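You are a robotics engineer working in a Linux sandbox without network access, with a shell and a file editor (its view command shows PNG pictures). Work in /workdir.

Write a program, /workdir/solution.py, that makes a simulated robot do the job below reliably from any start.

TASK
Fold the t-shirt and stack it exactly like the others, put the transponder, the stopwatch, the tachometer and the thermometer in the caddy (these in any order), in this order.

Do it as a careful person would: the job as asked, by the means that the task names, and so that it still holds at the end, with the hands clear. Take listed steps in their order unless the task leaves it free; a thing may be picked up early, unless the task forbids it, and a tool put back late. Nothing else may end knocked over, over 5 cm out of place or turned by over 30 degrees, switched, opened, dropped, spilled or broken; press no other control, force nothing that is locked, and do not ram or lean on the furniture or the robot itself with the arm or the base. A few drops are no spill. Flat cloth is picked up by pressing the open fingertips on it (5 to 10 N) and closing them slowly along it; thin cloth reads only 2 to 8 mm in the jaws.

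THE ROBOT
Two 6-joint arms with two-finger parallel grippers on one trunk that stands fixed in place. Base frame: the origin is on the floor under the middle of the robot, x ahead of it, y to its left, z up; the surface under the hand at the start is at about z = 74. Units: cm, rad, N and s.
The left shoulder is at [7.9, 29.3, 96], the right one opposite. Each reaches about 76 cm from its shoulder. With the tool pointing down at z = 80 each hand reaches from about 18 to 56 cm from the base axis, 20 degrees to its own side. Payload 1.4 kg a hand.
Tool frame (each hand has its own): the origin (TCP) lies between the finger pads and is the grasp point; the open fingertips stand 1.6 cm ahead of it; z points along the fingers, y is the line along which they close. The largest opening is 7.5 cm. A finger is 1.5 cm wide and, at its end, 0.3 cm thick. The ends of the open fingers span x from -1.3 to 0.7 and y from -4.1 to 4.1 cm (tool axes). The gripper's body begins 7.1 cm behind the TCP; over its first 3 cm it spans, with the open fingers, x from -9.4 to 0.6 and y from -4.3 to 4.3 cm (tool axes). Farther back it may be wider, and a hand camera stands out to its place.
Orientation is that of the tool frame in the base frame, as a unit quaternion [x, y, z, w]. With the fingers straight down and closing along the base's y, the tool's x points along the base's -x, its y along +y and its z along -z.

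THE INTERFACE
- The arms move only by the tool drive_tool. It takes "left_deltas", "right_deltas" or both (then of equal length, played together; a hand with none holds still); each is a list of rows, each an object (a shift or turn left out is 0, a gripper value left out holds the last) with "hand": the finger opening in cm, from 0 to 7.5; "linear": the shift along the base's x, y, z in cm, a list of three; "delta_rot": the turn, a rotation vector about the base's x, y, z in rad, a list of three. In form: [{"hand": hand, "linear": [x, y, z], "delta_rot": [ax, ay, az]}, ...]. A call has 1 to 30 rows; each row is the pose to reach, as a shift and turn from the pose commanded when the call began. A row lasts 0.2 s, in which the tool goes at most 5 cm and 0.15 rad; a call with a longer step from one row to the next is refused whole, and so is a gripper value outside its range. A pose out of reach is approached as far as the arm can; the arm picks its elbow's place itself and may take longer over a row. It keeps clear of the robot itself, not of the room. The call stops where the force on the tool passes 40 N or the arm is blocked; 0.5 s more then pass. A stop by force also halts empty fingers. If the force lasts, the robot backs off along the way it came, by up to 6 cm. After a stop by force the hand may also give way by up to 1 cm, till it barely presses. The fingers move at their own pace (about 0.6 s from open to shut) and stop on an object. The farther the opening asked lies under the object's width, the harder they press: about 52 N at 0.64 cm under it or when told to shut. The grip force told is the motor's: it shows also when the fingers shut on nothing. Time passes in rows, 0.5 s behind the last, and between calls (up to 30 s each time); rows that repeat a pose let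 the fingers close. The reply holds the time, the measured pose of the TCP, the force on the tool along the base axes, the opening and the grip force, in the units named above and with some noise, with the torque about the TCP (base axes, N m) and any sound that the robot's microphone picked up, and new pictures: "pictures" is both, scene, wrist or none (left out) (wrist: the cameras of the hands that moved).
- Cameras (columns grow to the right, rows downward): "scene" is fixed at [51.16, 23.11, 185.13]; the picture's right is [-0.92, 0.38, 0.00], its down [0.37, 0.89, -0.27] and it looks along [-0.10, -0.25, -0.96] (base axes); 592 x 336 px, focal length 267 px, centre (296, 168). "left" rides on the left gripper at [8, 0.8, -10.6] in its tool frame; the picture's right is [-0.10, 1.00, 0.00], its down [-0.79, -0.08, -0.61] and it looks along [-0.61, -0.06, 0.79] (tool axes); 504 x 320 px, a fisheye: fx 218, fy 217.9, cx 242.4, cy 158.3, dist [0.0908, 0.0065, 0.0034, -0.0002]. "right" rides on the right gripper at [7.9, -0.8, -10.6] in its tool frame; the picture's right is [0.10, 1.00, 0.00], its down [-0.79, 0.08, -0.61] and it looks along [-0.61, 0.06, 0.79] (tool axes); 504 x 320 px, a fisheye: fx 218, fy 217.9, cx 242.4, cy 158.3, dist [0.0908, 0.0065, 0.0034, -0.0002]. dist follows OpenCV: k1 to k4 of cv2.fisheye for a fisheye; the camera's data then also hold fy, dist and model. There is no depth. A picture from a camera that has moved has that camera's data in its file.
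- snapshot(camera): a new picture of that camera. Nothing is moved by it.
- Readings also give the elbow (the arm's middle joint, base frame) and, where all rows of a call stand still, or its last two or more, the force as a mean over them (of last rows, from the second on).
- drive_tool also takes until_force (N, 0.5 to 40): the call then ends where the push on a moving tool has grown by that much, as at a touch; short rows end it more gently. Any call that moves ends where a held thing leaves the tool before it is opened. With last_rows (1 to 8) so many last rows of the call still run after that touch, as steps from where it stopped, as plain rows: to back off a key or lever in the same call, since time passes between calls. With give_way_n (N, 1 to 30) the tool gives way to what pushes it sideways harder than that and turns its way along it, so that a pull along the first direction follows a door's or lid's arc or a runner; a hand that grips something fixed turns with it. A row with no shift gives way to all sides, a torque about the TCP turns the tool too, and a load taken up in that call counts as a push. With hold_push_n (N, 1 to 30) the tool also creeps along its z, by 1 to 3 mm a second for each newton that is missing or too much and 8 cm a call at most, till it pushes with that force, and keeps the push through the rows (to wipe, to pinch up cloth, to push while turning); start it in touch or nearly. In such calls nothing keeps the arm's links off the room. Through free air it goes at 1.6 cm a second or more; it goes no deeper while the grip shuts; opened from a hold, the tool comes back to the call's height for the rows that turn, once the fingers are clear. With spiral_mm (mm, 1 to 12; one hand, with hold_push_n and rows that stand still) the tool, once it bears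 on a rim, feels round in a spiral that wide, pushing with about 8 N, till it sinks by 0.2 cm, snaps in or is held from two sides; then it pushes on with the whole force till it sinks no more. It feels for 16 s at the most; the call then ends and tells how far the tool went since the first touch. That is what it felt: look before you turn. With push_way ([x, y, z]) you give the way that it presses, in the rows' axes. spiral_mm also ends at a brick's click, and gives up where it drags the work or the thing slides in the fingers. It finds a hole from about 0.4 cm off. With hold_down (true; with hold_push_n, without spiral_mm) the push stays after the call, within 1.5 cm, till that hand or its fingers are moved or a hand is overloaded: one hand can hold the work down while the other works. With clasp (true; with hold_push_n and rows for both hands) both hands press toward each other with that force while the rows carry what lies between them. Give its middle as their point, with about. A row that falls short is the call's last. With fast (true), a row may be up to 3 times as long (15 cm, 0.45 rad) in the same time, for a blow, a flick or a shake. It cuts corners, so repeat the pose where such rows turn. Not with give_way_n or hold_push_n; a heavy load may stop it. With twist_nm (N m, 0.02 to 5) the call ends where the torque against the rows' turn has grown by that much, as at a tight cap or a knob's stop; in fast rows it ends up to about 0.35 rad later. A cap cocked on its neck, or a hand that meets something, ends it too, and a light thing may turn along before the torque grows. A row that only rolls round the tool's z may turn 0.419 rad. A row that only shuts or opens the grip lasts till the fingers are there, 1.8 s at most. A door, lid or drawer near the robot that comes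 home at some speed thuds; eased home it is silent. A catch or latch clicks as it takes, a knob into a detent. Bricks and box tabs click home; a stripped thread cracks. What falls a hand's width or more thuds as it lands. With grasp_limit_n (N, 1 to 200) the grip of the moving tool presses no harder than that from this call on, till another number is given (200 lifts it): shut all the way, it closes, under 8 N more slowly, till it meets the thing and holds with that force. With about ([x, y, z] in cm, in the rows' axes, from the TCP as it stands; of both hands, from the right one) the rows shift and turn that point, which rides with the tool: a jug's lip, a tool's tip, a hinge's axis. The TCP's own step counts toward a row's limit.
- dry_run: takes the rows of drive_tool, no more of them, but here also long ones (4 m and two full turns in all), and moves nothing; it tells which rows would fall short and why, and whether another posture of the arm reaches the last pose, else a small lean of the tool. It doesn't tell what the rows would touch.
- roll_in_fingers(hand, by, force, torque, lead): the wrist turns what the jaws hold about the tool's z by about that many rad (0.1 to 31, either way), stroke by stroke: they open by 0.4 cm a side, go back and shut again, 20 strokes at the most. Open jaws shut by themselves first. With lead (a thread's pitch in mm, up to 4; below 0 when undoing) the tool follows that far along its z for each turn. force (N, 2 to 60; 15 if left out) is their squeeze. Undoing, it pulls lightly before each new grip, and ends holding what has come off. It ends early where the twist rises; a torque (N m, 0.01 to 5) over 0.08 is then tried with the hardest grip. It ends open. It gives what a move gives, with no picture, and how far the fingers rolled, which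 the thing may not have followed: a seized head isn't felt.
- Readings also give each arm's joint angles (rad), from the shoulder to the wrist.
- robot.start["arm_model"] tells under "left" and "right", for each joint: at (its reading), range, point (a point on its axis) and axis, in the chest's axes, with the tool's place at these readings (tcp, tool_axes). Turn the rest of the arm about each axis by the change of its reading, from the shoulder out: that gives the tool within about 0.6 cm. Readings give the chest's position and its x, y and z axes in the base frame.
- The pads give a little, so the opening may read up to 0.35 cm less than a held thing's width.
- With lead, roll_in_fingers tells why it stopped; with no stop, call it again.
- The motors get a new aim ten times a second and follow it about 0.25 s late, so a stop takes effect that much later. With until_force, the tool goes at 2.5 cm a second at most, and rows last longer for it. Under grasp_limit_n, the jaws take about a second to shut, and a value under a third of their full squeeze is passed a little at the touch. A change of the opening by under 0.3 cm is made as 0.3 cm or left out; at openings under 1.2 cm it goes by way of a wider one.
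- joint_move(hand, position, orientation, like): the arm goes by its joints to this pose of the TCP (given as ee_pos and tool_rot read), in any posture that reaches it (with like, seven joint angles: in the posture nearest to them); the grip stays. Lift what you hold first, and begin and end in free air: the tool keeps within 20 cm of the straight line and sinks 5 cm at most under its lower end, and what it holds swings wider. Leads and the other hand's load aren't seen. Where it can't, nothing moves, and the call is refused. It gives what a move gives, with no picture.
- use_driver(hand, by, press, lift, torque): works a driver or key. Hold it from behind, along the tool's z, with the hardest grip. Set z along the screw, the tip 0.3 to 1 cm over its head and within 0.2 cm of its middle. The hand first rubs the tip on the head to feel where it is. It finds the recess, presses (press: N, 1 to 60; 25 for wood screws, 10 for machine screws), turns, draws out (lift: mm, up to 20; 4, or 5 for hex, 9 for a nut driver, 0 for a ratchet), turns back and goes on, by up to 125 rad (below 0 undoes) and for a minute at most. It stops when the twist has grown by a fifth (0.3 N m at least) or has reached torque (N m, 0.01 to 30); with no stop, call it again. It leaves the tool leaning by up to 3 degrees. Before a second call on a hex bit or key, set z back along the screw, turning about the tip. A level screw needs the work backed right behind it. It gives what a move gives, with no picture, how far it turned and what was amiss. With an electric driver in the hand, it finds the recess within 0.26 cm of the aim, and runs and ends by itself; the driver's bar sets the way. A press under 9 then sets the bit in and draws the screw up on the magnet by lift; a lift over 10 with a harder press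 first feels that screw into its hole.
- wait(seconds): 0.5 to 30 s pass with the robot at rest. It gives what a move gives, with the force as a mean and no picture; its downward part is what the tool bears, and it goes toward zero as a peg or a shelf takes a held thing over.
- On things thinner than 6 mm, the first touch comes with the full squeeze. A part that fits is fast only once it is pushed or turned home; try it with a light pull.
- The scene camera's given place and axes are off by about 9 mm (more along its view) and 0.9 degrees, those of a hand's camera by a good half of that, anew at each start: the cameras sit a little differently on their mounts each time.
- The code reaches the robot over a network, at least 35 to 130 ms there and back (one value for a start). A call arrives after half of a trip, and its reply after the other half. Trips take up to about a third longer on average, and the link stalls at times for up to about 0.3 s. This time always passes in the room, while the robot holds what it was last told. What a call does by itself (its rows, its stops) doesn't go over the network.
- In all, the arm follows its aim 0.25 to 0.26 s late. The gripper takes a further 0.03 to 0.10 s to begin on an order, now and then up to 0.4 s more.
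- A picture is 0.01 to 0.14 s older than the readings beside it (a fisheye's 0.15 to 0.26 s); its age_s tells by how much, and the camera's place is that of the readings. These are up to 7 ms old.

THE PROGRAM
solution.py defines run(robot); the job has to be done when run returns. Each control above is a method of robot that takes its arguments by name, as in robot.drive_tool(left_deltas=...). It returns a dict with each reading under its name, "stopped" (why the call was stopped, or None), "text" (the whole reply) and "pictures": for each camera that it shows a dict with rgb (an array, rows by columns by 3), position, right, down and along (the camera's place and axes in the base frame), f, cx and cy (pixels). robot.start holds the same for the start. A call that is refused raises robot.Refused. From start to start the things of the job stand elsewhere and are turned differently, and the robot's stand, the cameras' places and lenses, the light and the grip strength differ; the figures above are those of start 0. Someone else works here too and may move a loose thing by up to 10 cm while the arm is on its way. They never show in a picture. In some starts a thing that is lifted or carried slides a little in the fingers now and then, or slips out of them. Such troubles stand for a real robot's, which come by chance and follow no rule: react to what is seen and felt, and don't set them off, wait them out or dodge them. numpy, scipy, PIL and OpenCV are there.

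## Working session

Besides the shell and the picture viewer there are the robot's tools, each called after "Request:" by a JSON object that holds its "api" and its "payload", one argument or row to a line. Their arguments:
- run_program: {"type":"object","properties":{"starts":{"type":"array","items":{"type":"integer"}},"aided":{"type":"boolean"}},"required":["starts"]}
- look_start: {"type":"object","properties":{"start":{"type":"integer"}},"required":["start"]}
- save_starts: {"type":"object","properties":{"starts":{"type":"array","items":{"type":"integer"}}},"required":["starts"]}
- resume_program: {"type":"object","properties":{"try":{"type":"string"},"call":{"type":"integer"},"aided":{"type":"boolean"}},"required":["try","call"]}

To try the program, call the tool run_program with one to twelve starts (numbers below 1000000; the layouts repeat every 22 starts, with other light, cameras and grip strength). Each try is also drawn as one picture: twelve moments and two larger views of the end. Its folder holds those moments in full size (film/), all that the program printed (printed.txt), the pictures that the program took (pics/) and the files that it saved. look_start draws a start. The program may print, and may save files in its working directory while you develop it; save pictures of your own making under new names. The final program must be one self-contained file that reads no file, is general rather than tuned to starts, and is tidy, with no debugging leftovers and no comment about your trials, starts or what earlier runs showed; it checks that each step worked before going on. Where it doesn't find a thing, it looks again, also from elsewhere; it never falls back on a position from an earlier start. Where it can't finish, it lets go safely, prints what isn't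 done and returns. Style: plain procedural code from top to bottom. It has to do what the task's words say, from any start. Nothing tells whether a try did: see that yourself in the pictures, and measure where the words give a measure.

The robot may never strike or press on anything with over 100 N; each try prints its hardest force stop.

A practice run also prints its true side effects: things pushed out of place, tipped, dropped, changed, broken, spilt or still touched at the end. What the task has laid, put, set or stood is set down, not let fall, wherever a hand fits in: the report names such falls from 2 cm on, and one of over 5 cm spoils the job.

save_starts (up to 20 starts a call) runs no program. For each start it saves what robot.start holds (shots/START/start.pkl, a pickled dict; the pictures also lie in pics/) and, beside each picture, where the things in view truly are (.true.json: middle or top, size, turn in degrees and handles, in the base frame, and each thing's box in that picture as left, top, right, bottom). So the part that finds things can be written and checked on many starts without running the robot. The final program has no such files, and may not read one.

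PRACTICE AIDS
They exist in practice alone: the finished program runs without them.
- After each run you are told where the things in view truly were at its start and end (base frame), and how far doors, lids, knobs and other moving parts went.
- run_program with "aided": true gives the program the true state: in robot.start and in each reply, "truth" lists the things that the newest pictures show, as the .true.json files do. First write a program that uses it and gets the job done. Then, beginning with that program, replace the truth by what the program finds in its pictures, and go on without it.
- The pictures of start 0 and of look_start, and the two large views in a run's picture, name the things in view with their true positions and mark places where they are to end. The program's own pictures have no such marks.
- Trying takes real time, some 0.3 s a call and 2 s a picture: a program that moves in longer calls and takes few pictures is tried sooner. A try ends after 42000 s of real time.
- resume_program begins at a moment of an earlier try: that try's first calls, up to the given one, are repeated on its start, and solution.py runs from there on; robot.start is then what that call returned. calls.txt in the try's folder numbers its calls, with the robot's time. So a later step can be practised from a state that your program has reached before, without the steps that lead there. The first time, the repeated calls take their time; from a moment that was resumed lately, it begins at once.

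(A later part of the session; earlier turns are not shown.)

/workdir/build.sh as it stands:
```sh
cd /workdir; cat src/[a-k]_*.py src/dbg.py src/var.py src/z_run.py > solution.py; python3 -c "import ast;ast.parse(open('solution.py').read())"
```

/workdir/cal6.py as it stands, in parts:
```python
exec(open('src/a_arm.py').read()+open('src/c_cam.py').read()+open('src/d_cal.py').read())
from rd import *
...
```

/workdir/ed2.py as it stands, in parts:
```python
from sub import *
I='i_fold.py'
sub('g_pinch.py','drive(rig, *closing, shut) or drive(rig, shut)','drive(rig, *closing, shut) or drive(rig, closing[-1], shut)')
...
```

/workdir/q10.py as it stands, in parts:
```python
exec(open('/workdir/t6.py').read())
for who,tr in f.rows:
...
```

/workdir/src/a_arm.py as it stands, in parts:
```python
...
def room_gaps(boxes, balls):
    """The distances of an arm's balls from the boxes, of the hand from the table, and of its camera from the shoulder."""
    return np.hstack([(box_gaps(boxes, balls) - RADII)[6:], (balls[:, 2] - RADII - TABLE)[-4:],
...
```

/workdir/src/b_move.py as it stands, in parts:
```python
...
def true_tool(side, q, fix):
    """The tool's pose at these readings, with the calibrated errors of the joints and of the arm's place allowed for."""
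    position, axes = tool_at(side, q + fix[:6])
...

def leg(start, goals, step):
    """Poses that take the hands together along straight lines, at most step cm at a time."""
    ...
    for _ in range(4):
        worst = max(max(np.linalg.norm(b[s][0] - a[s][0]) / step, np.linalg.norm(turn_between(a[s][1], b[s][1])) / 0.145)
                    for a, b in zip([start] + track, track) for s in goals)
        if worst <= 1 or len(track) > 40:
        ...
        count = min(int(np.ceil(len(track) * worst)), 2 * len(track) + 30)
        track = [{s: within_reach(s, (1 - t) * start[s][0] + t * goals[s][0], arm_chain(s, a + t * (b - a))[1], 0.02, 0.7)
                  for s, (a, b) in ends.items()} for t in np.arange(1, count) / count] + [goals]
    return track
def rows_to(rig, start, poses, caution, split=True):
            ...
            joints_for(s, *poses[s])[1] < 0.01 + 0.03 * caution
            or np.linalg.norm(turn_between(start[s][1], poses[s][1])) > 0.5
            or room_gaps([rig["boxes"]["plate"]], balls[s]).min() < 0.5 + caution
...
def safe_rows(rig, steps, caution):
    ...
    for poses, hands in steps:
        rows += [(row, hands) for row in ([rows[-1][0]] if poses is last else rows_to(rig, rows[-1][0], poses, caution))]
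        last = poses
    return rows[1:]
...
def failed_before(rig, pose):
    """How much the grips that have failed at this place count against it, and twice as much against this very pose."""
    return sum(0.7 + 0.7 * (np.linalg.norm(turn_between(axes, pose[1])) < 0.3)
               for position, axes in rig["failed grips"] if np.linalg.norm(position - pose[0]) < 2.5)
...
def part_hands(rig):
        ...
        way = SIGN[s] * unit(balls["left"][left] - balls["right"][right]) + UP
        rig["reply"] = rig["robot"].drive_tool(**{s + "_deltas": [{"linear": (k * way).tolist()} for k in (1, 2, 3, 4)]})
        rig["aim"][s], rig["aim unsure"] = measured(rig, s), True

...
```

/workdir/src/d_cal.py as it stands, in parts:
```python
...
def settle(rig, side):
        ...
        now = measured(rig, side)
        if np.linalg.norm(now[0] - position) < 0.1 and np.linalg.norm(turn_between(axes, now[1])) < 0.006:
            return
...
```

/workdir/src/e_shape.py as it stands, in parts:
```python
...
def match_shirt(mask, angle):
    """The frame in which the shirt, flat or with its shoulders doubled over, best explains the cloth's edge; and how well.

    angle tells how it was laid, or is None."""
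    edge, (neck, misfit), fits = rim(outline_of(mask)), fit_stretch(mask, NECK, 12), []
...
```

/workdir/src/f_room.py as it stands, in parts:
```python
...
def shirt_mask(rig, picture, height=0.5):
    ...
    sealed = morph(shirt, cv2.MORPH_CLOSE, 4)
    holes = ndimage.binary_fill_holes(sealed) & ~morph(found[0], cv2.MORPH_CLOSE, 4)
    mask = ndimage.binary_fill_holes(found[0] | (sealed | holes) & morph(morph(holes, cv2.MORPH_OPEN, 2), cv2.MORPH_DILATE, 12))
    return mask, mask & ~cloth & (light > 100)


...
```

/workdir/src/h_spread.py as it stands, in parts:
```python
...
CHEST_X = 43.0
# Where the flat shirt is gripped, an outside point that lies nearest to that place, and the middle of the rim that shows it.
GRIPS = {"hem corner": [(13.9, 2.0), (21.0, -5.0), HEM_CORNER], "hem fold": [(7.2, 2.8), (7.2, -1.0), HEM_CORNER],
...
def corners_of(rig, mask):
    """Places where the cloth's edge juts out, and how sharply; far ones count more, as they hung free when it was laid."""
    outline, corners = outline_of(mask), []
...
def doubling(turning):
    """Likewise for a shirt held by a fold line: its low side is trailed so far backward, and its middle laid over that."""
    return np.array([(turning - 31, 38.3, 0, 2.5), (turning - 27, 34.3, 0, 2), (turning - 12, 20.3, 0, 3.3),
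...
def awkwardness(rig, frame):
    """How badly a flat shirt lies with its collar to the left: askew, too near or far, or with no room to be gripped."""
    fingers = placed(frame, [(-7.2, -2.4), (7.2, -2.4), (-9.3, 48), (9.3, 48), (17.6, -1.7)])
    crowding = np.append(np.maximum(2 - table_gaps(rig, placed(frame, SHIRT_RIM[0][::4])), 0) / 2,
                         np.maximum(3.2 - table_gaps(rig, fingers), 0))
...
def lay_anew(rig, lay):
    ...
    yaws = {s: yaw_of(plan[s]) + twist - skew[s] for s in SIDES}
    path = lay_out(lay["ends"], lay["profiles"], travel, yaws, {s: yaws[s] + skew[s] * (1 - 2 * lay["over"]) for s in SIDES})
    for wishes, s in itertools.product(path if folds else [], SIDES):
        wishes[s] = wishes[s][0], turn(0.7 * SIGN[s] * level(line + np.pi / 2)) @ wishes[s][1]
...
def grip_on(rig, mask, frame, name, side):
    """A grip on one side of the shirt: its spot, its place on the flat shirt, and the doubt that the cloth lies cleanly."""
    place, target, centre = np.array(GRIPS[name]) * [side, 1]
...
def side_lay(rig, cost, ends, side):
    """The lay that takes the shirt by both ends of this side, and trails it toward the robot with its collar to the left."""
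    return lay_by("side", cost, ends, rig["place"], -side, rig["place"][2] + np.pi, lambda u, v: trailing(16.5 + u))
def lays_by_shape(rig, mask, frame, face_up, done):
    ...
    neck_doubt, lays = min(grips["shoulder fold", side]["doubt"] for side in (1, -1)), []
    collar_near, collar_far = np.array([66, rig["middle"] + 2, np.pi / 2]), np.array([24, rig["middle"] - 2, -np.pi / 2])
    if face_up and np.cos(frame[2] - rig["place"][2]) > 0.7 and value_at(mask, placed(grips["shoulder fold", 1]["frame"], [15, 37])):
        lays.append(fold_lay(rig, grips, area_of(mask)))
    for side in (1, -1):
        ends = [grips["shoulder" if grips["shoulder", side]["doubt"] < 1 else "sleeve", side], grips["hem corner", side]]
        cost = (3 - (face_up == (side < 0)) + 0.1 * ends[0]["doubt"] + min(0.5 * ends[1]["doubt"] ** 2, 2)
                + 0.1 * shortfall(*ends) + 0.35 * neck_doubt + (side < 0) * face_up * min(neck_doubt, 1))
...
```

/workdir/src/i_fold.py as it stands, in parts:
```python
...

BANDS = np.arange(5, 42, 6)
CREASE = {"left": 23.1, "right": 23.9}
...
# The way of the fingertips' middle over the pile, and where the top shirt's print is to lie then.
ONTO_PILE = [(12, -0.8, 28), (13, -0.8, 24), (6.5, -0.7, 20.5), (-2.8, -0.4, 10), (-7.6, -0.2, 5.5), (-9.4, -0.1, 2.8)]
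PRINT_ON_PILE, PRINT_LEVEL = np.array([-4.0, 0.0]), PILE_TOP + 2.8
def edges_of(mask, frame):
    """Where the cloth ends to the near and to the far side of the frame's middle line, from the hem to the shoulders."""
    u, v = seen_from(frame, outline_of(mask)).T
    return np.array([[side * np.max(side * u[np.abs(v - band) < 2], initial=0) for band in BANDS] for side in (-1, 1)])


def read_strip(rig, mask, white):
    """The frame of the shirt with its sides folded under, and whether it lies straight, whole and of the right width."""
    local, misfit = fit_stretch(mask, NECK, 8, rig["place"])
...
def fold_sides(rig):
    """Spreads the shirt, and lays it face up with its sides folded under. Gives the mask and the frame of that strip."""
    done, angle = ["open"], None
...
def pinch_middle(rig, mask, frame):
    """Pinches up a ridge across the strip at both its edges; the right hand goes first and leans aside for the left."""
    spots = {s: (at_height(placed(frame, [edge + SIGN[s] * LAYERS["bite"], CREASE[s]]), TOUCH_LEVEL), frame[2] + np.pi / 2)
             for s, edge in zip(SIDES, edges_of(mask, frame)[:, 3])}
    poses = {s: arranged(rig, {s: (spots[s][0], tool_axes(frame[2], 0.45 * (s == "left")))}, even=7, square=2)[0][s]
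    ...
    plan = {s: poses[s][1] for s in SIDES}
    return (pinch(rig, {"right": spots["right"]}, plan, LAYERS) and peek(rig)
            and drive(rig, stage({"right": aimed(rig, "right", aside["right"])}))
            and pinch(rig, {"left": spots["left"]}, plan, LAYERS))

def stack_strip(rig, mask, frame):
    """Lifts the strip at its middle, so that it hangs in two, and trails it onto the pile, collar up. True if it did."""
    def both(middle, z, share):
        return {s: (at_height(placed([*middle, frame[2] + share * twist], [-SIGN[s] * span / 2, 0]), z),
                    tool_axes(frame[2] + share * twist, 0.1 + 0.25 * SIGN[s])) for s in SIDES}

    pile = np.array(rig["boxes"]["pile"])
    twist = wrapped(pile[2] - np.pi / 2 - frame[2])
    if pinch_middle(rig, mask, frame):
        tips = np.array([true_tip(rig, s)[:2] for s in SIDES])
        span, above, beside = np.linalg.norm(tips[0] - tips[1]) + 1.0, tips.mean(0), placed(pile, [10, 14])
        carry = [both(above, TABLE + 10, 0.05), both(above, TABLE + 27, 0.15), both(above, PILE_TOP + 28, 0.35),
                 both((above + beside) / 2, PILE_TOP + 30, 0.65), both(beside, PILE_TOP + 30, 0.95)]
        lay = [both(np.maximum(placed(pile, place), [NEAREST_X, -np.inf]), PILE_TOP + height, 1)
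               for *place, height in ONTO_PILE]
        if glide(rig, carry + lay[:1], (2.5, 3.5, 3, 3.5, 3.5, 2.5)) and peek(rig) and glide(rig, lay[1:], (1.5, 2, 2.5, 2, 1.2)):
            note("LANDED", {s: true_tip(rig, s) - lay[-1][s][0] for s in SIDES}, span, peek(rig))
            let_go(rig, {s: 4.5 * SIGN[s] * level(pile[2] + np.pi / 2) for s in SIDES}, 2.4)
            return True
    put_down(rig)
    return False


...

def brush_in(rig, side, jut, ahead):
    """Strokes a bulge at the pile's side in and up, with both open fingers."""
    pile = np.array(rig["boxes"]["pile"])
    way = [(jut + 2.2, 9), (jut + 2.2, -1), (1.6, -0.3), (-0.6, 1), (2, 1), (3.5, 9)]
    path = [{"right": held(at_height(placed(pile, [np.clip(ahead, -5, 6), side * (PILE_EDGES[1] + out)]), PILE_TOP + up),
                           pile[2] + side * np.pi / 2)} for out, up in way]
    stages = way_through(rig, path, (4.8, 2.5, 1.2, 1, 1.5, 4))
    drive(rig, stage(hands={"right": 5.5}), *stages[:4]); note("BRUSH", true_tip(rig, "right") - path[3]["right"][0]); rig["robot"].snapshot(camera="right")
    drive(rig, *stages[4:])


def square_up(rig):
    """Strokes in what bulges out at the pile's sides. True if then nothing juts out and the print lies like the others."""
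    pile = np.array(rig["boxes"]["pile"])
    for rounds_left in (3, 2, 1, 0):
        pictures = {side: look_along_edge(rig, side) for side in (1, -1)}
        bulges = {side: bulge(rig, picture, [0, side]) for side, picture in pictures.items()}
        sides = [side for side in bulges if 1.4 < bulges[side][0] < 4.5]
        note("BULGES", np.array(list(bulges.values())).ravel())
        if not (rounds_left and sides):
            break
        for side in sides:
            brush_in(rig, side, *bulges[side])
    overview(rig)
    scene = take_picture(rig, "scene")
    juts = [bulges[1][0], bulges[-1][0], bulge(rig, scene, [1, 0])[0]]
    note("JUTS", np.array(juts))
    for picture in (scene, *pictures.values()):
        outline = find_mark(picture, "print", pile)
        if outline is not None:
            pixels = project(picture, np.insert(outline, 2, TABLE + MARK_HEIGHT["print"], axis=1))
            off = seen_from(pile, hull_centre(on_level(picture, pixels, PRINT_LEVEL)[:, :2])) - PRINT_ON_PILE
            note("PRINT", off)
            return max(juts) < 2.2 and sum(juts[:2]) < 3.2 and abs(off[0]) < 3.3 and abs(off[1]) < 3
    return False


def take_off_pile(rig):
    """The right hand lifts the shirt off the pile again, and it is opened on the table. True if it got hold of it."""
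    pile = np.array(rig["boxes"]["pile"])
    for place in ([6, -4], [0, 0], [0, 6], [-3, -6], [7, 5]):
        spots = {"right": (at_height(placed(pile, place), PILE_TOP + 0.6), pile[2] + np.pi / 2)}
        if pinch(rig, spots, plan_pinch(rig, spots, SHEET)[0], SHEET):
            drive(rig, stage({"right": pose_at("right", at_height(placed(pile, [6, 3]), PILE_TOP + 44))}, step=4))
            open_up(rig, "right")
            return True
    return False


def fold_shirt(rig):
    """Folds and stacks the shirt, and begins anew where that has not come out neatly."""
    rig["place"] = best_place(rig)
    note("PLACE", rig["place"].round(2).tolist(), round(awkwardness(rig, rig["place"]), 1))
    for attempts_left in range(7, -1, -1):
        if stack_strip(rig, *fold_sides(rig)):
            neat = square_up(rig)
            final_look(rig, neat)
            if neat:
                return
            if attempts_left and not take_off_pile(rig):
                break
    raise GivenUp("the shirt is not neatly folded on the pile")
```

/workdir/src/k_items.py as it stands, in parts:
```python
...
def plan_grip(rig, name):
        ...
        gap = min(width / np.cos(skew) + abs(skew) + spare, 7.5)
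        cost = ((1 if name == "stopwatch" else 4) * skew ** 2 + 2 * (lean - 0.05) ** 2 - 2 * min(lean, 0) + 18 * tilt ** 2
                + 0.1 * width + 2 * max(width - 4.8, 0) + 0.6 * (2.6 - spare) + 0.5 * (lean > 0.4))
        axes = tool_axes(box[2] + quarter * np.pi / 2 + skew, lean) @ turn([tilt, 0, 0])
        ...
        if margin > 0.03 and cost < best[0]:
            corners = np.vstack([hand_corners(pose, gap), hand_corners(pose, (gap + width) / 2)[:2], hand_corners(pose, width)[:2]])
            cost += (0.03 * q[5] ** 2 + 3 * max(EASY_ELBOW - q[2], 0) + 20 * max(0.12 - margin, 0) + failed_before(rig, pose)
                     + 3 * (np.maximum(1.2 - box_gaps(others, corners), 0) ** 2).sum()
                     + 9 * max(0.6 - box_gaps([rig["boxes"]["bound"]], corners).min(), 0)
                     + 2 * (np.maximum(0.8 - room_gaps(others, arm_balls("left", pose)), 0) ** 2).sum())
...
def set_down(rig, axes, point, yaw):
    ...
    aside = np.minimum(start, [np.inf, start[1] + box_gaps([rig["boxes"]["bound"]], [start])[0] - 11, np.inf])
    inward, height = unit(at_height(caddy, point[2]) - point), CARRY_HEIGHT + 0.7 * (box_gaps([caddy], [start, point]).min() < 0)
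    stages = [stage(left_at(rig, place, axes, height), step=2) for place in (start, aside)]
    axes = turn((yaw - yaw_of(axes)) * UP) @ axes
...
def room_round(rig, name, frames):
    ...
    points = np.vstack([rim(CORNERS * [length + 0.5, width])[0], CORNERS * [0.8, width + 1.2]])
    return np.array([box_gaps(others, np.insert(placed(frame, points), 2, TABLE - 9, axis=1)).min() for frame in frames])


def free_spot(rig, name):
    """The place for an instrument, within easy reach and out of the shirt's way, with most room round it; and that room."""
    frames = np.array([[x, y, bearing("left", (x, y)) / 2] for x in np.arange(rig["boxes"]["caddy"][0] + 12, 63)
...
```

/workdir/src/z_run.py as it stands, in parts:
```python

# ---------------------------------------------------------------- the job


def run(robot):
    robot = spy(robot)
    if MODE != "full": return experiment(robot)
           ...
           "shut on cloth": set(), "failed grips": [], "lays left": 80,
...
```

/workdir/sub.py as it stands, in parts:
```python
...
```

```bash
cd /workdir && mkdir -p old/026pre && cp src/* old/026pre/ && cat > ed6.py <<'E'
from sub import *
import re,glob
for f in glob.glob('src/[a-k]_*.py'):
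    s=open(f).read()
    s=re.sub(r'^ *(if lay: )?(note|note_survey|note_match|note_items|final_look)\(.*\n','',s,flags=re.M)
    open(f,'w').write(s)
sub('i_fold.py','''    return (pinch(rig, {"right": spots["right"]}, plan, LAYERS) and peek(rig)
''','''    return (pinch(rig, {"right": spots["right"]}, plan, LAYERS)
''')
sub('i_fold.py','''ONTO_PILE = [(12, -0.8, 28), (13, -0.8, 24), (6.5, -0.7, 20.5), (-2.8, -0.4, 10), (-7.6, -0.2, 5.5), (-9.4, -0.1, 2.8)]''',
'''ONTO_PILE = [(11.5, -0.8, 28), (12.5, -0.8, 24), (6, -0.7, 20.5), (-3.3, -0.4, 10), (-8, -0.2, 5.5), (-9.8, -0.1, 2.8)]''')
fn('i_fold.py','stack_strip','''
def stack_strip(rig, mask, frame):
    """Lifts the strip at its middle, so that it hangs in two, and trails it onto the pile, collar up. True if it did."""
    def both(middle, z, share):
        return {s: (at_height(placed([*middle, frame[2] + share * twist], [-SIGN[s] * span / 2, 0]), z),
                    tool_axes(frame[2] + share * twist, 0.1 + 0.25 * SIGN[s])) for s in SIDES}

    pile = np.array(rig["boxes"]["pile"])
    twist = wrapped(pile[2] - np.pi / 2 - frame[2])
    if pinch_middle(rig, mask, frame):
        tips = np.array([true_tip(rig, s)[:2] for s in SIDES])
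        span, above, beside = np.linalg.norm(tips[0] - tips[1]) + 1.0, tips.mean(0), placed(pile, [10, 14])
        carry = [both(above, TABLE + 10, 0.05), both(above, TABLE + 27, 0.15), both(above, PILE_TOP + 28, 0.35),
                 both((above + beside) / 2, PILE_TOP + 30, 0.65), both(beside, PILE_TOP + 30, 0.95)]
        lay = [both(np.maximum(placed(pile, place), [NEAREST_X - 0.7, -np.inf]), PILE_TOP + height, 1)
               for *place, height in ONTO_PILE]
        if glide(rig, carry + lay[:1], (2.5, 3.5, 3, 3.5, 3.5, 2.5)) and glide(rig, lay[1:], (1.5, 2, 2.5, 2, 1.2)):
            let_go(rig, {s: 4.5 * SIGN[s] * level(pile[2] + np.pi / 2) for s in SIDES}, 2.4)
            return True
    put_down(rig)
    return False
''')
fn('i_fold.py','brush_in','''
def brush_in(rig, side, jut, ahead):
    """Strokes a bulge at the pile's side in and up, with both open fingers."""
    pile = np.array(rig["boxes"]["pile"])
    way = [(jut + 2.2, 9), (jut + 2.2, -1), (1.6, -0.3), (-0.6, 1), (2, 1), (3.5, 9)]
    points = [at_height(placed(pile, [np.clip(ahead, -5, 6), side * (PILE_EDGES[1] + out)]), PILE_TOP + up)
              for out, up in way]
    stages = way_through(rig, [{"right": held(point, pile[2] + side * np.pi / 2)} for point in points],
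                         (4.8, 2.5, 1.2, 1, 1.5, 4))
    drive(rig, stage(hands={"right": 5.5}), *stages[:4], stage(hands={"right": 5.5}, hold=1), *stages[4:])
''')
fn('i_fold.py','square_up','''
def square_up(rig):
    """Strokes in what bulges out at the pile's sides. Gives how far the cloth then juts out on the left and right."""
    for rounds_left in (3, 2, 1, 0):
        bulges = {side: bulge(rig, look_along_edge(rig, side), [0, side]) for side in (1, -1)}
        sides = [side for side in bulges if 1.4 < bulges[side][0] < 4.5]
        if not (rounds_left and sides):
            break
        for side in sides:
            brush_in(rig, side, *bulges[side])
    return [jut for jut, _ in bulges.values()]


def crease_depth(rig, picture):
    """How much darker than the rest the shadows are that lie between the top shirt's print and its collar."""
    rgb, chest = plan_view(picture, PRINT_LEVEL), placed(np.array(rig["boxes"]["pile"]), CORNERS * [5, 6.5] + [4, 0])
    red = cv2.blur(rgb[..., 0], (3, 3))[covered(chest) & morph(colour_mask(rgb, "cloth"), cv2.MORPH_ERODE, 2)]
    return 1 - np.percentile(red, 5) / np.percentile(red, 70) if len(red) else 1.0


def print_offset(rig, picture):
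    """How far the top shirt's print lies from its place; where the picture hides it, it is sought from elsewhere."""
    pile = np.array(rig["boxes"]["pile"])
    views = [("scene", parked(rig, "right")), ("right", pose_at("right", at_height(pile, TABLE + 29), 0))]
    while (outline := find_mark(picture, "print", pile)) is None:
        if not views:
            return np.full(2, np.inf)
        camera, pose = views.pop(0)
        withdraw(rig, {"right": pose})
        picture = take_picture(rig, camera)
    pixels = project(picture, np.insert(outline, 2, TABLE + MARK_HEIGHT["print"], axis=1))
    return seen_from(pile, hull_centre(on_level(picture, pixels, PRINT_LEVEL)[:, :2])) - PRINT_ON_PILE


def lies_neatly(rig, deepest_crease):
    """Squares up the top shirt. True if it is then smooth, nothing juts out and its print lies like the others'."""
    left, right = square_up(rig)
    overview(rig)
    picture = take_picture(rig, "scene")
    return (max(left, right, bulge(rig, picture, [1, 0])[0]) < 2.2 and left + right < 3.2
            and crease_depth(rig, picture) < deepest_crease and np.all(np.abs(print_offset(rig, picture)) < [3.3, 3]))
''')
fn('i_fold.py','fold_shirt','''
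def fold_shirt(rig):
    """Folds and stacks the shirt, and begins anew where that has not come out neatly."""
    rig["place"] = best_place(rig)
    for attempt in range(STACKINGS):
        if stack_strip(rig, *fold_sides(rig)):
            if lies_neatly(rig, 0.3 + 0.05 * attempt):
                return
            if attempt == STACKINGS - 1 or not take_off_pile(rig):
                break
    raise GivenUp("the shirt is not neatly folded on the pile")
''')
sub('i_fold.py','BANDS = np.arange(5, 42, 6)','STACKINGS, LAYS = 8, 80\nBANDS = np.arange(5, 42, 6)')
open('src/z_run.py','w').write('''# ---------------------------------------------------------------- the job


def run(robot):
    rig = {"robot": robot, "reply": robot.start, "boxes": {"plate": ROBOT_PLATE, "bound": (0, 300, 0, 1, 1, 0)},
           "shut on cloth": set(), "failed grips": [], "lays left": LAYS,
           "fixes": {"scene": np.zeros(6), "left": np.zeros(15), "right": np.zeros(15)}}
    rig["aim"] = {s: measured(rig, s) for s in SIDES}
    try:
        survey(rig)
    except GivenUp as reason:
        print("Nothing is done:", reason)
        return
    for step in (make_room, fold_shirt, fill_caddy):
        try:
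            step(rig)
        except GivenUp as reason:
            print("Not done:", reason)
    overview(rig)
''')
E
python ed6.py && git diff --no-index --stat old/026pre src | tail -15; grep -n "note\|peek\|brief" src/[a-k]_*.py src/z_run.py; awk 'length>120{c++} END{print c}' src/[a-k]_*.py; awk 'length>120{print FILENAME": "FNR": "length}' src/[a-k]_*.py | tr '\n' ' '; python -m pyflakes --version; python -m pycodestyle --version
```

```text
29
src/a_arm.py: 155: 122 src/b_move.py: 22: 121 src/b_move.py: 53: 121 src/b_move.py: 58: 122 src/b_move.py: 88: 121 src/b_move.py: 229: 121 src/e_shape.py: 112: 123 src/f_room.py: 134: 128 src/h_spread.py: 6: 125 src/h_spread.py: 29: 123 src/h_spread.py: 84: 123 src/h_spread.py: 124: 121 src/h_spread.py: 160: 125 src/h_spread.py: 178: 124 src/h_spread.py: 216: 125 src/h_spread.py: 224: 121 src/h_spread.py: 225: 133 src/h_spread.py: 228: 121 src/i_fold.py: 13: 121 src/i_fold.py: 19: 121 src/i_fold.py: 47: 121 src/i_fold.py: 67: 123 src/i_fold.py: 79: 121 src/k_items.py: 59: 122 src/k_items.py: 67: 132 src/k_items.py: 68: 125 src/k_items.py: 141: 129 src/k_items.py: 167: 121 src/k_items.py: 171: 124 bash: git: command not found
python3.13: No module named pyflakes
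python3.13: No module named pycodestyle
```

```bash
cd /workdir && cat > ed7.py <<'E'
from sub import *
sub('i_fold.py','''    drive(rig, stage(hands={"right": 5.5}), *stages[:4], stage(hands={"right": 5.5}, hold=1), *stages[4:])
''','''    drive(rig, stage(hands={"right": 5.5}), *stages[:4])
    drive(rig, *stages[4:])
''')
sub('a_arm.py','"""The distances of an arm\'s balls from the boxes, of the hand from the table, and of its camera from the shoulder."""','"""The gaps between an arm\'s balls and the boxes, its hand and the table, and its camera and its shoulder."""')
sub('b_move.py','"""The tool\'s pose at these readings, with the calibrated errors of the joints and of the arm\'s place allowed for."""','"""The tool\'s pose at these readings, with the calibrated errors of the joints and the arm\'s place allowed for."""')
sub('b_move.py','''        worst = max(max(np.linalg.norm(b[s][0] - a[s][0]) / step, np.linalg.norm(turn_between(a[s][1], b[s][1])) / 0.145)
                    for a, b in zip([start] + track, track) for s in goals)''','''        worst = max(max(np.linalg.norm(b[s][0] - a[s][0]) / step, angle_between(a[s][1], b[s][1]) / 0.145)
                    for a, b in zip([start] + track, track) for s in goals)''')
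sub('b_move.py','''        track = [{s: within_reach(s, (1 - t) * start[s][0] + t * goals[s][0], arm_chain(s, a + t * (b - a))[1], 0.02, 0.7)
                  for s, (a, b) in ends.items()} for t in np.arange(1, count) / count] + [goals]''','''        track = [{s: within_reach(s, (1 - t) * start[s][0] + t * goals[s][0], tool_at(s, a + t * (b - a))[1], 0.02, 0.7)
                  for s, (a, b) in ends.items()} for t in np.arange(1, count) / count] + [goals]''')
sub('b_move.py','''def leg(start''','''def angle_between(a, b):
    return np.linalg.norm(turn_between(a, b))


def leg(start''')
sub('b_move.py','np.linalg.norm(turn_between(start[s][1], poses[s][1])) > 0.5','angle_between(start[s][1], poses[s][1]) > 0.5')
sub('b_move.py','(np.linalg.norm(turn_between(axes, pose[1])) < 0.3)','(angle_between(axes, pose[1]) < 0.3)')
sub('d_cal.py','np.linalg.norm(turn_between(axes, now[1])) < 0.006','angle_between(axes, now[1]) < 0.006')
sub('b_move.py','''        rows += [(row, hands) for row in ([rows[-1][0]] if poses is last else rows_to(rig, rows[-1][0], poses, caution))]
''','''        start = rows[-1][0]
        rows += [(row, hands) for row in ([start] if poses is last else rows_to(rig, start, poses, caution))]
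''')
sub('b_move.py','''        rig["reply"] = rig["robot"].drive_tool(**{s + "_deltas": [{"linear": (k * way).tolist()} for k in (1, 2, 3, 4)]})
''','''        rows = [{"linear": (k * way).tolist()} for k in (1, 2, 3, 4)]
        rig["reply"] = rig["robot"].drive_tool(**{s + "_deltas": rows})
''')
sub('e_shape.py','''    """The frame in which the shirt, flat or with its shoulders doubled over, best explains the cloth's edge; and how well.

    angle tells how it was laid, or is None."""''','''    """The frame in which the shirt, flat or with its shoulders doubled over, best explains the cloth's edge.

    Also gives how well it does. angle tells how the shirt was laid, or is None."""''')
sub('f_room.py','''    holes = ndimage.binary_fill_holes(sealed) & ~morph(found[0], cv2.MORPH_CLOSE, 4)
    mask = ndimage.binary_fill_holes(found[0] | (sealed | holes) & morph(morph(holes, cv2.MORPH_OPEN, 2), cv2.MORPH_DILATE, 12))
''','''    holes = ndimage.binary_fill_holes(sealed) & ~morph(found[0], cv2.MORPH_CLOSE, 4)
    near_print = morph(morph(holes, cv2.MORPH_OPEN, 2), cv2.MORPH_DILATE, 12)
    mask = ndimage.binary_fill_holes(found[0] | (sealed | holes) & near_print)
''')
sub('h_spread.py','# Where the flat shirt is gripped, an outside point that lies nearest to that place, and the middle of the rim that shows it.','# Where the flat shirt is gripped, an outside point nearest to that place, and the middle of the rim that shows it.')
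sub('h_spread.py','"""Places where the cloth\'s edge juts out, and how sharply; far ones count more, as they hung free when it was laid."""','"""Places where the cloth\'s edge juts out, and how sharply; far ones count more, as they hung free when laid."""')
sub('h_spread.py','"""Likewise for a shirt held by a fold line: its low side is trailed so far backward, and its middle laid over that."""','"""Likewise for a shirt held by a fold line: its low side is trailed so far back, and its middle laid over that."""')
sub('h_spread.py','''    crowding = np.append(np.maximum(2 - table_gaps''','''    crowding = np.append(np.maximum(2 - table_gaps''')
sub('h_spread.py','"""How badly a flat shirt lies with its collar to the left: askew, too near or far, or with no room to be gripped."""','"""How badly a flat shirt lies with its collar to the left: askew, too near or far, or with no room to grip it."""')
sub('h_spread.py','''    path = lay_out(lay["ends"], lay["profiles"], travel, yaws, {s: yaws[s] + skew[s] * (1 - 2 * lay["over"]) for s in SIDES})
''','''    final_yaws = {s: yaws[s] + skew[s] * (1 - 2 * lay["over"]) for s in SIDES}
    path = lay_out(lay["ends"], lay["profiles"], travel, yaws, final_yaws)
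''')
sub('h_spread.py','"""A grip on one side of the shirt: its spot, its place on the flat shirt, and the doubt that the cloth lies cleanly."""','"""A grip on one side of the shirt: its spot, its place on the flat shirt, and the doubt that it lies cleanly."""')
sub('h_spread.py','"""The lay that takes the shirt by both ends of this side, and trails it toward the robot with its collar to the left."""','"""The lay that takes the shirt by both ends of this side, and trails it toward the robot, collar to the left."""')
sub('h_spread.py','''    collar_near, collar_far = np.array([66, rig["middle"] + 2, np.pi / 2]), np.array([24, rig["middle"] - 2, -np.pi / 2])
    if face_up and np.cos(frame[2] - rig["place"][2]) > 0.7 and value_at(mask, placed(grips["shoulder fold", 1]["frame"], [15, 37])):
''','''    collar_near, collar_far = np.array([[66, rig["middle"] + 2, np.pi / 2], [24, rig["middle"] - 2, -np.pi / 2]])
    far_shoulder = placed(grips["shoulder fold", 1]["frame"], [15, 37])
    if face_up and np.cos(frame[2] - rig["place"][2]) > 0.7 and value_at(mask, far_shoulder):
''')
sub('h_spread.py','''        ends = [grips["shoulder" if grips["shoulder", side]["doubt"] < 1 else "sleeve", side], grips["hem corner", side]]
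''','''        upper = "shoulder" if grips["shoulder", side]["doubt"] < 1 else "sleeve"
        ends = [grips[upper, side], grips["hem corner", side]]
''')
sub('i_fold.py','''    return np.array([[side * np.max(side * u[np.abs(v - band) < 2], initial=0) for band in BANDS] for side in (-1, 1)])
''','''    return np.array([[side * np.max(side * u[np.abs(v - band) < 2], initial=0) for band in BANDS] for side in (-1, 1)])
''')
sub('i_fold.py','"""Where the cloth ends to the near and to the far side of the frame\'s middle line, from the hem to the shoulders."""','"""Where the cloth ends to the near and the far side of the frame\'s middle line, from the hem to the shoulders."""')
sub('i_fold.py','"""The frame of the shirt with its sides folded under, and whether it lies straight, whole and of the right width."""','"""The frame of the shirt with its sides folded under, and whether it lies straight, whole and rightly wide."""')
sub('i_fold.py','"""Spreads the shirt, and lays it face up with its sides folded under. Gives the mask and the frame of that strip."""','"""Spreads the shirt, and lays it face up with its sides folded under. Gives the mask and frame of that strip."""')
sub('i_fold.py','''    spots = {s: (at_height(placed(frame, [edge + SIGN[s] * LAYERS["bite"], CREASE[s]]), TOUCH_LEVEL), frame[2] + np.pi / 2)
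             for s, edge in zip(SIDES, edges_of(mask, frame)[:, 3])}''','''    spots = {s: (at_height(placed(frame, [edge + SIGN[s] * LAYERS["bite"], CREASE[s]]), TOUCH_LEVEL),
                 frame[2] + np.pi / 2) for s, edge in zip(SIDES, edges_of(mask, frame)[:, 3])}''')
sub('i_fold.py','"""Lifts the strip at its middle, so that it hangs in two, and trails it onto the pile, collar up. True if it did."""','"""Lifts the strip at its middle, so that it hangs in two, and trails it onto the pile. True if it did."""')
sub('k_items.py','''        cost = ((1 if name == "stopwatch" else 4) * skew ** 2 + 2 * (lean - 0.05) ** 2 - 2 * min(lean, 0) + 18 * tilt ** 2
                + 0.1 * width + 2 * max(width - 4.8, 0) + 0.6 * (2.6 - spare) + 0.5 * (lean > 0.4))''','''        cost = ((1 if name == "stopwatch" else 4) * skew ** 2 + 2 * (lean - 0.05) ** 2 - 2 * min(lean, 0)
                + 18 * tilt ** 2 + 0.1 * width + 2 * max(width - 4.8, 0) + 0.6 * (2.6 - spare) + 0.5 * (lean > 0.4))''')
sub('k_items.py','''            corners = np.vstack([hand_corners(pose, gap), hand_corners(pose, (gap + width) / 2)[:2], hand_corners(pose, width)[:2]])
            cost += (0.03 * q[5] ** 2 + 3 * max(EASY_ELBOW - q[2], 0) + 20 * max(0.12 - margin, 0) + failed_before(rig, pose)
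                     + 3 * (np.maximum(1.2 - box_gaps(others, corners), 0) ** 2).sum()''','''            corners = np.vstack([hand_corners(pose, gap), hand_corners(pose, (gap + width) / 2)[:2],
                                 hand_corners(pose, width)[:2]])
            cost += (0.03 * q[5] ** 2 + 3 * max(EASY_ELBOW - q[2], 0) + 20 * max(0.12 - margin, 0)
                     + failed_before(rig, pose) + 3 * (np.maximum(1.2 - box_gaps(others, corners), 0) ** 2).sum()''')
sub('k_items.py','''    inward, height = unit(at_height(caddy, point[2]) - point), CARRY_HEIGHT + 0.7 * (box_gaps([caddy], [start, point]).min() < 0)
''','''    inward = unit(at_height(caddy, point[2]) - point)
    height = CARRY_HEIGHT + 0.7 * (box_gaps([caddy], [start, point]).min() < 0)
''')
sub('k_items.py','''    return np.array([box_gaps(others, np.insert(placed(frame, points), 2, TABLE - 9, axis=1)).min() for frame in frames])
''','''    return np.array([box_gaps(others, np.insert(placed(frame, points), 2, TABLE - 9, axis=1)).min()
                     for frame in frames])
''')
sub('k_items.py','"""The place for an instrument, within easy reach and out of the shirt\'s way, with most room round it; and that room."""','"""The roomiest place for an instrument within easy reach and out of the shirt\'s way, and the room round it."""')
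E
python ed7.py; awk 'length>120{print FILENAME": "FNR": "$0}' src/[a-k]_*.py
```

```text
(no output)
```

```bash
cd /workdir && export OMP_NUM_THREADS=1 && cat > src/dbg.py <<'E'

import builtins, pickle, time, types, traceback
np.set_printoptions(precision=1, suppress=True, linewidth=170, legacy='1.25')
DBG = dict(t0=time.time(), n=0, truth=None)
def note(*a):
    with open('log.txt', 'a') as f: builtins.print(*a, file=f)
def spy(robot):
    DBG['start'] = robot.start; DBG['t0'] = time.time()
    def wrap(name):
        def call(**k):
            try: r = getattr(robot, name)(**k)
            except robot.Refused: note('REFUSED !!', traceback.format_exc()[-300:]); raise
            DBG['calls'] = DBG.get('calls', 0) + 1
            if name == 'dry_run':
                if 'every row' not in r['text']: note('DRY', r['text'][:150])
                return r
            DBG['n'] += 1
            who = '/'.join(f.name for f in traceback.extract_stack()[:-1] if f.filename == spy.__code__.co_filename and f.name not in ('run', 'traced', 'drive', 'main', 'fold_shirt', 'raw_picture', 'take_picture', '<dictcomp>', '<listcomp>'))
            extra = [l[:170] for l in r['text'].split('\n') if not l.startswith(('left_', 'right_', 'chest', 't:', 'stops so')) and 'joints allow' not in l]
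            line = f"#{DBG['n']} t={r.get('t')} real={time.time()-DBG['t0']:.0f} {who}"
            for s in SIDES:
                if s + '_deltas' in k:
                    line += f" {s[0].upper()}{np.array(r[s+'_ee_pos'])} F{np.array(r[s+'_ft_force']).round().astype(int)} g{r[s+'_finger_gap']}/{r[s+'_finger_force']:.0f}"
            note(line, ' !! ' + str(extra) if extra and name != 'snapshot' else '')
            for x in r.get('truth') or []:
                if 'own_corners' in x and x['name'].startswith('orange') and r['pictures']: DBG['truth'] = x
            save(dict(r, who=who, n=DBG['n'], args=k, call=DBG['calls'], **({'rig': {a: b for a, b in DBG['rig'].items() if a not in ('robot', 'reply')}} if name == 'snapshot' and 'middle' in DBG.get('rig', {}) else {}))); DBG['last'] = r
            if name == 'snapshot' and k['camera'] == 'scene' and time.time() - DBG['t0'] > REAL_LIMIT and not DBG.get('folded') and 'fold_sides/look_at_shirt' in who: raise GivenUp('time')
            return r
        return call
    def save(r):
        r = dict(r, pictures={c: dict(p, rgb=cv2.imencode('.png', p['rgb'], [cv2.IMWRITE_PNG_COMPRESSION, 1])[1]) for c, p in r['pictures'].items()})
        with open('log.pkl', 'ab') as f: pickle.dump(r, f)
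    save(dict(robot.start, who='start', n=0, args={}))
    return types.SimpleNamespace(start=robot.start, Refused=robot.Refused, **{n: wrap(n) for n in ('drive_tool', 'snapshot', 'wait', 'dry_run', 'joint_move')})
def brief():
    t = DBG['truth']
    return t and ' '.join(f"{n}{np.array(p)}" for n, p in zip('ABCDN', t['own_corners'] + [t['neck']])) + f" top {t['top_z']} open {t['lies_open']}"
def trace(name, after=None, before=None):
    plain = globals()[name]
    def traced(*a, **k):
        if before: before(*a, **k)
        r = plain(*a, **k)
        if after:
            try: after(r, *a, **k)
            except Exception: note('TRACE !!', traceback.format_exc()[-200:])
        return r
    globals()[name] = traced
def strip_note(r, rig, mask, white):
    frame = r[0]; local, misfit = fit_stretch(mask, NECK, 8, rig['place']); u, v = seen_from(frame, outline_of(mask)).T; h = np.abs(edges_of(mask, frame))
    note('STRIP', r[1], h[0], h[1], 'neck', round(misfit, 2), seen_from(frame, placed(local, NECK)) - NECK, 'v', np.percentile(v, [0, 8, 100]), 'umax', round(np.abs(u).max(), 1), 'white', area_of(white))
def lay_note(lay, *a):
    DBG['folded'] = bool(lay) and lay['name'] == 'fold'
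    if lay: note('RELAY', lay['name'], lay['ends'], round(lay['travel'], 1), lay['over'], 'cost', round(lay['cost'], 2))
def boxes(rig, names): return [f"{n[:3]}{np.array(rig['boxes'][n][:3])}" for n in names]
def install():
    trace('survey', lambda r, rig: note('BOX', *boxes(rig, rig['boxes']), 'middle', round(rig['middle'], 1)), lambda rig: DBG.update(rig=rig))
    trace('look_at_shirt', lambda r, *a: note('LOOK', 'area', area_of(r[0]), 'white', area_of(r[1]), brief()))
    trace('match_shirt', lambda r, *a: note('MATCH', r[0].round(2).tolist(), 'agree', round(float(r[1]), 2)))
    trace('read_strip', strip_note); trace('next_lay', lay_note)
    trace('pinch', lambda r, *a: r or note('NO PINCH'), lambda rig, spots, plan, kind: note('PINCH', {s: (spots[s][0][:2], round(spots[s][1], 2), plan[s][:, 2].round(2).tolist(), round(yaw_of(plan[s]), 2)) for s in spots}))
    trace('lay_anew', lambda r, *a: r or note('NO LAY !!')); trace('stack_strip', lambda r, *a: note('STACKED', r))
    trace('take_far_end', lambda r, *a: note('LENGTH', r))
    trace('bulge', lambda r, rig, p, way: note('BULGE', way, np.array(r))); trace('square_up', lambda r, *a: note('JUTS', np.array(r)))
    trace('crease_depth', lambda r, *a: note('CREASE', round(float(r), 2))); trace('print_offset', lambda r, *a: note('PRINT', r))
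    trace('lies_neatly', lambda r, *a: note('END', r, brief()))
    trace('look_at_instruments', lambda r, rig: note('ITEMS', *boxes(rig, sorted(r) + ['caddy'])))
    trace('look_closely', lambda r, rig, n: note('CLOSE', r, *boxes(rig, [n])))
    trace('plan_grip', lambda r, rig, n: note('GRIP', n, r and (r[0], r[1][:, 2].round(2).tolist(), round(wrapped(yaw_of(r[1]) - rig['boxes'][n][2]), 2), r[2], round(r[3], 1))))
    trace('take_instrument', lambda r, rig, n: note('TAKEN', n, r is not None))
    trace('set_down', lambda r, rig, axes, point, yaw: note('SET', r, point, true_tip(rig, 'left')))
plain_run = run
def run(robot):
    install(); robot = spy(robot)
    return plain_run(robot) if MODE == 'full' else experiment(robot)
E
cat > src/var.py <<'E'
MODE='full'; REAL_LIMIT=10500
def variant(i): pass
def experiment(robot):
    import base64
    rig=pickle.loads(base64.b64decode(RIG)); rig.update(robot=robot); rig['lays left']=80; DBG['rig']=rig; rig['reply']=robot.wait(seconds=0.5)
    if MODE=='nudge': return lies_neatly(rig,0.3)
    if MODE=='items': return fill_caddy(rig)
    if MODE=='stack':
        mask,white=look_at_shirt(rig,1.2); strip=mask,read_strip(rig,mask,white)[0]
    else: strip=fold_sides(rig)
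    if MODE!='fold' and stack_strip(rig,*strip): lies_neatly(rig,0.3)
E
cat > build.py <<'E'
import glob,re,sys,ast
parts=[open(f).read().strip('\n') for f in sorted(glob.glob('/workdir/src/[a-k]_*.py'))+['/workdir/src/z_run.py']]
text=re.sub(r'\n{4,}','\n\n\n','\n\n\n'.join(parts))+'\n'
if sys.argv[1:]!=['final']: text+=open('/workdir/src/var.py').read()+open('/workdir/src/dbg.py').read()
ast.parse(text); open('/workdir/solution.py','w').write(text)
E
echo 'python3 /workdir/build.py $1' > build.sh
python - <<'E'
from sub import *
s=open('/workdir/src/a_arm.py').read()
open('/workdir/src/a_arm.py','w').write('''"""Folds the t-shirt, stacks it on the pile, and puts the four instruments in the caddy.

The cameras are first calibrated against each other on the things in view. The shirt is then hung up and laid down anew
until it lies flat and face up, its sides are folded under, and the strip is laid on the pile in two halves. Last, the
left hand carries the instruments into the caddy. All that is known about the robot and the table is kept in the dict rig.
A frame is (x, y, angle) on the table; a pose is the TCP's position and the tool's axes. Lengths are in cm.
"""
'''.replace("until it lies flat and face up, its sides are folded under, and the strip is laid on the pile in two halves. Last, the\nleft hand carries the instruments into the caddy. All that is known about the robot and the table is kept in the dict rig.\nA frame is","until it lies flat and face up, its sides are folded under, and the strip is laid on the pile in two halves. Last, the\nleft hand carries the instruments into the caddy. The dict rig holds all that is known about the robot and the table.\nA frame is")+s)
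E
sh build.sh && head -12 solution.py && python - <<'E'
s=open('/workdir/t8.py').read()
s=s.replace("ns['note_items']=ni;","ns['look_closely']=lambda r,n:0.0\ndef ti(rig,n):\n    p=plan_grip(rig,n); S['n']=n; print(' ',n[:3],p and f\"l{np.degrees(np.arccos(-p[1][2,2])):.0f}s{(np.degrees(wrapped(yaw_of(p[1])-rig['boxes'][n][2]))+90)%180-90:.0f}t{p[2]}\",end=''); return take_instrument(rig,n)\nns['take_instrument']=ti;")
open('/workdir/t8.py','w').write(s)
s=open('/workdir/t6.py').read()
s=s.replace("square_up(rig); S['k']+=1;","square_up(rig); print_offset(rig,ns['take_picture'](rig,0)); S['k']+=1;").replace("def ln(rig):","def ln(rig,c):").replace("square_up=ln","lies_neatly=ln").replace("ns['bulge']=","ns['find_mark']=lambda *a:None; ns['bulge']=")
open('/workdir/t6.py','w').write(s)
E
(timeout 560 python t8.py > v/t8.txt 2>&1 &) ; timeout 560 python t6.py 0 1 2 3 4 5 6 7 8 9 10 11 12 13 14 15 16 17 18 19 20 21 2>&1 | cut -c1-200
```

```text
"""Folds the t-shirt, stacks it on the pile, and puts the four instruments in the caddy.

The cameras are first calibrated against each other on the things in view. The shirt is then hung up and laid down anew
until it lies flat and face up, its sides are folded under, and the strip is laid on the pile in two halves. Last, the
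left hand carries the instruments into the caddy. The dict rig holds all that is known about the robot and the table.
A frame is (x, y, angle) on the table; a pose is the TCP's position and the tool's axes. Lengths are in cm.
"""
import itertools
import re

import numpy as np
import cv2
-- 0 middle 3.1 pile [ 30.4 -32.9   0.1]
   sim 157.4 cpu 4.0 -1.7 side(15) fold(13)
-- 1 middle -2.8 pile [ 28.9 -39.5   0. ]
   sim 202.8 cpu 6.2 1.8 hem*(14) side(15) side*(12) fold(12)
-- 2 middle 0.7 pile [ 29.7 -37.7  -0. ]
   sim 179.6 cpu 5.2 -1.7 top*(13) side(15) fold(13)
-- 3 middle 5.6 pile [ 30.1 -32.8   0. ]
   sim 179.8 cpu 5.3 -1.7 top*(13) side(15) fold(13)
-- 4 middle -4.4 pile [ 30.1 -42.8   0. ]
   sim 156.8 cpu 4.0 -1.6 side(14) fold(13)
-- 5 middle 6.0 pile [ 37.8 -32.    0.1]
   sim 160.8 cpu 3.9 -1.4 side(15) fold(12)
-- 6 middle 0.9 pile [ 32.  -37.2  -0.1]
   sim 206.0 cpu 6.4 1.5 hem*(14) side(15) side*(13) fold(13)
-- 7 middle 5.9 pile [ 30.  -32.2   0. ]
   sim 156.6 cpu 3.5 -1.4 side(15) fold(13)
-- 8 middle -4.1 pile [ 29.  -42.2   0. ]
   sim 178.6 cpu 5.2 -1.4 top*(14) side(14) fold(12)
-- 9 middle 5.5 pile [ 31.1 -33.   -0. ]
   sim 206.4 cpu 6.5 1.5 hem*(13) side(14) side*(14) fold(13)
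-- 10 middle 14.0 pile [ 30.6 -21.    0.1]
   sim 163.2 cpu 4.3 -1.7 side(15) fold(14)
-- 11 middle -2.8 pile [ 29.7 -39.5  -0. ]
   sim 180.4 cpu 4.6 1.6 hem*(14) side(15) fold(12)
-- 12 middle 2.5 pile [ 30.1 -34.    0.1]
   sim 180.0 cpu 5.1 -1.4 top*(14) side(15) fold(12)
-- 13 middle -3.1 pile [ 30.  -40.2   0.1]
   sim 153.8 cpu 3.4 -1.4 side(15) fold(12)
-- 14 middle -4.4 pile [ 30.1 -42.8   0. ]
   sim 202.4 cpu 6.1 1.5 hem*(14) side(14) side*(13) fold(13)
-- 15 middle 0.6 pile [ 30.1 -37.8   0. ]
   sim 157.2 cpu 3.4 -1.4 side(17) fold(13)
-- 16 middle 6.9 pile [ 29.4 -30.2   0.1]
   sim 158.4 cpu 3.6 -1.6 side(14) fold(12)
-- 17 middle -1.6 pile [ 34.7 -37.3   0.1]
   sim 158.2 cpu 3.6 -1.7 side(14) fold(13)
-- 18 middle 8.3 pile [ 29.9 -27.5   0.1]
   sim 180.2 cpu 4.9 -1.5 top*(13) side(14) fold(13)
-- 19 middle 5.6 pile [ 30.1 -32.8   0. ]
   sim 179.4 cpu 4.6 -1.4 top*(13) side(15) fold(13)
-- 20 middle -4.3 pile [ 29.3 -42.6   0. ]
   sim 178.8 cpu 4.8 -1.6 top*(14) side(15) fold(13)
-- 21 middle -3.1 pile [ 30.7 -40.3   0.1]
   sim 202.6 cpu 6.0 1.6 hem*(14) side(15) side*(12) fold(12)
```

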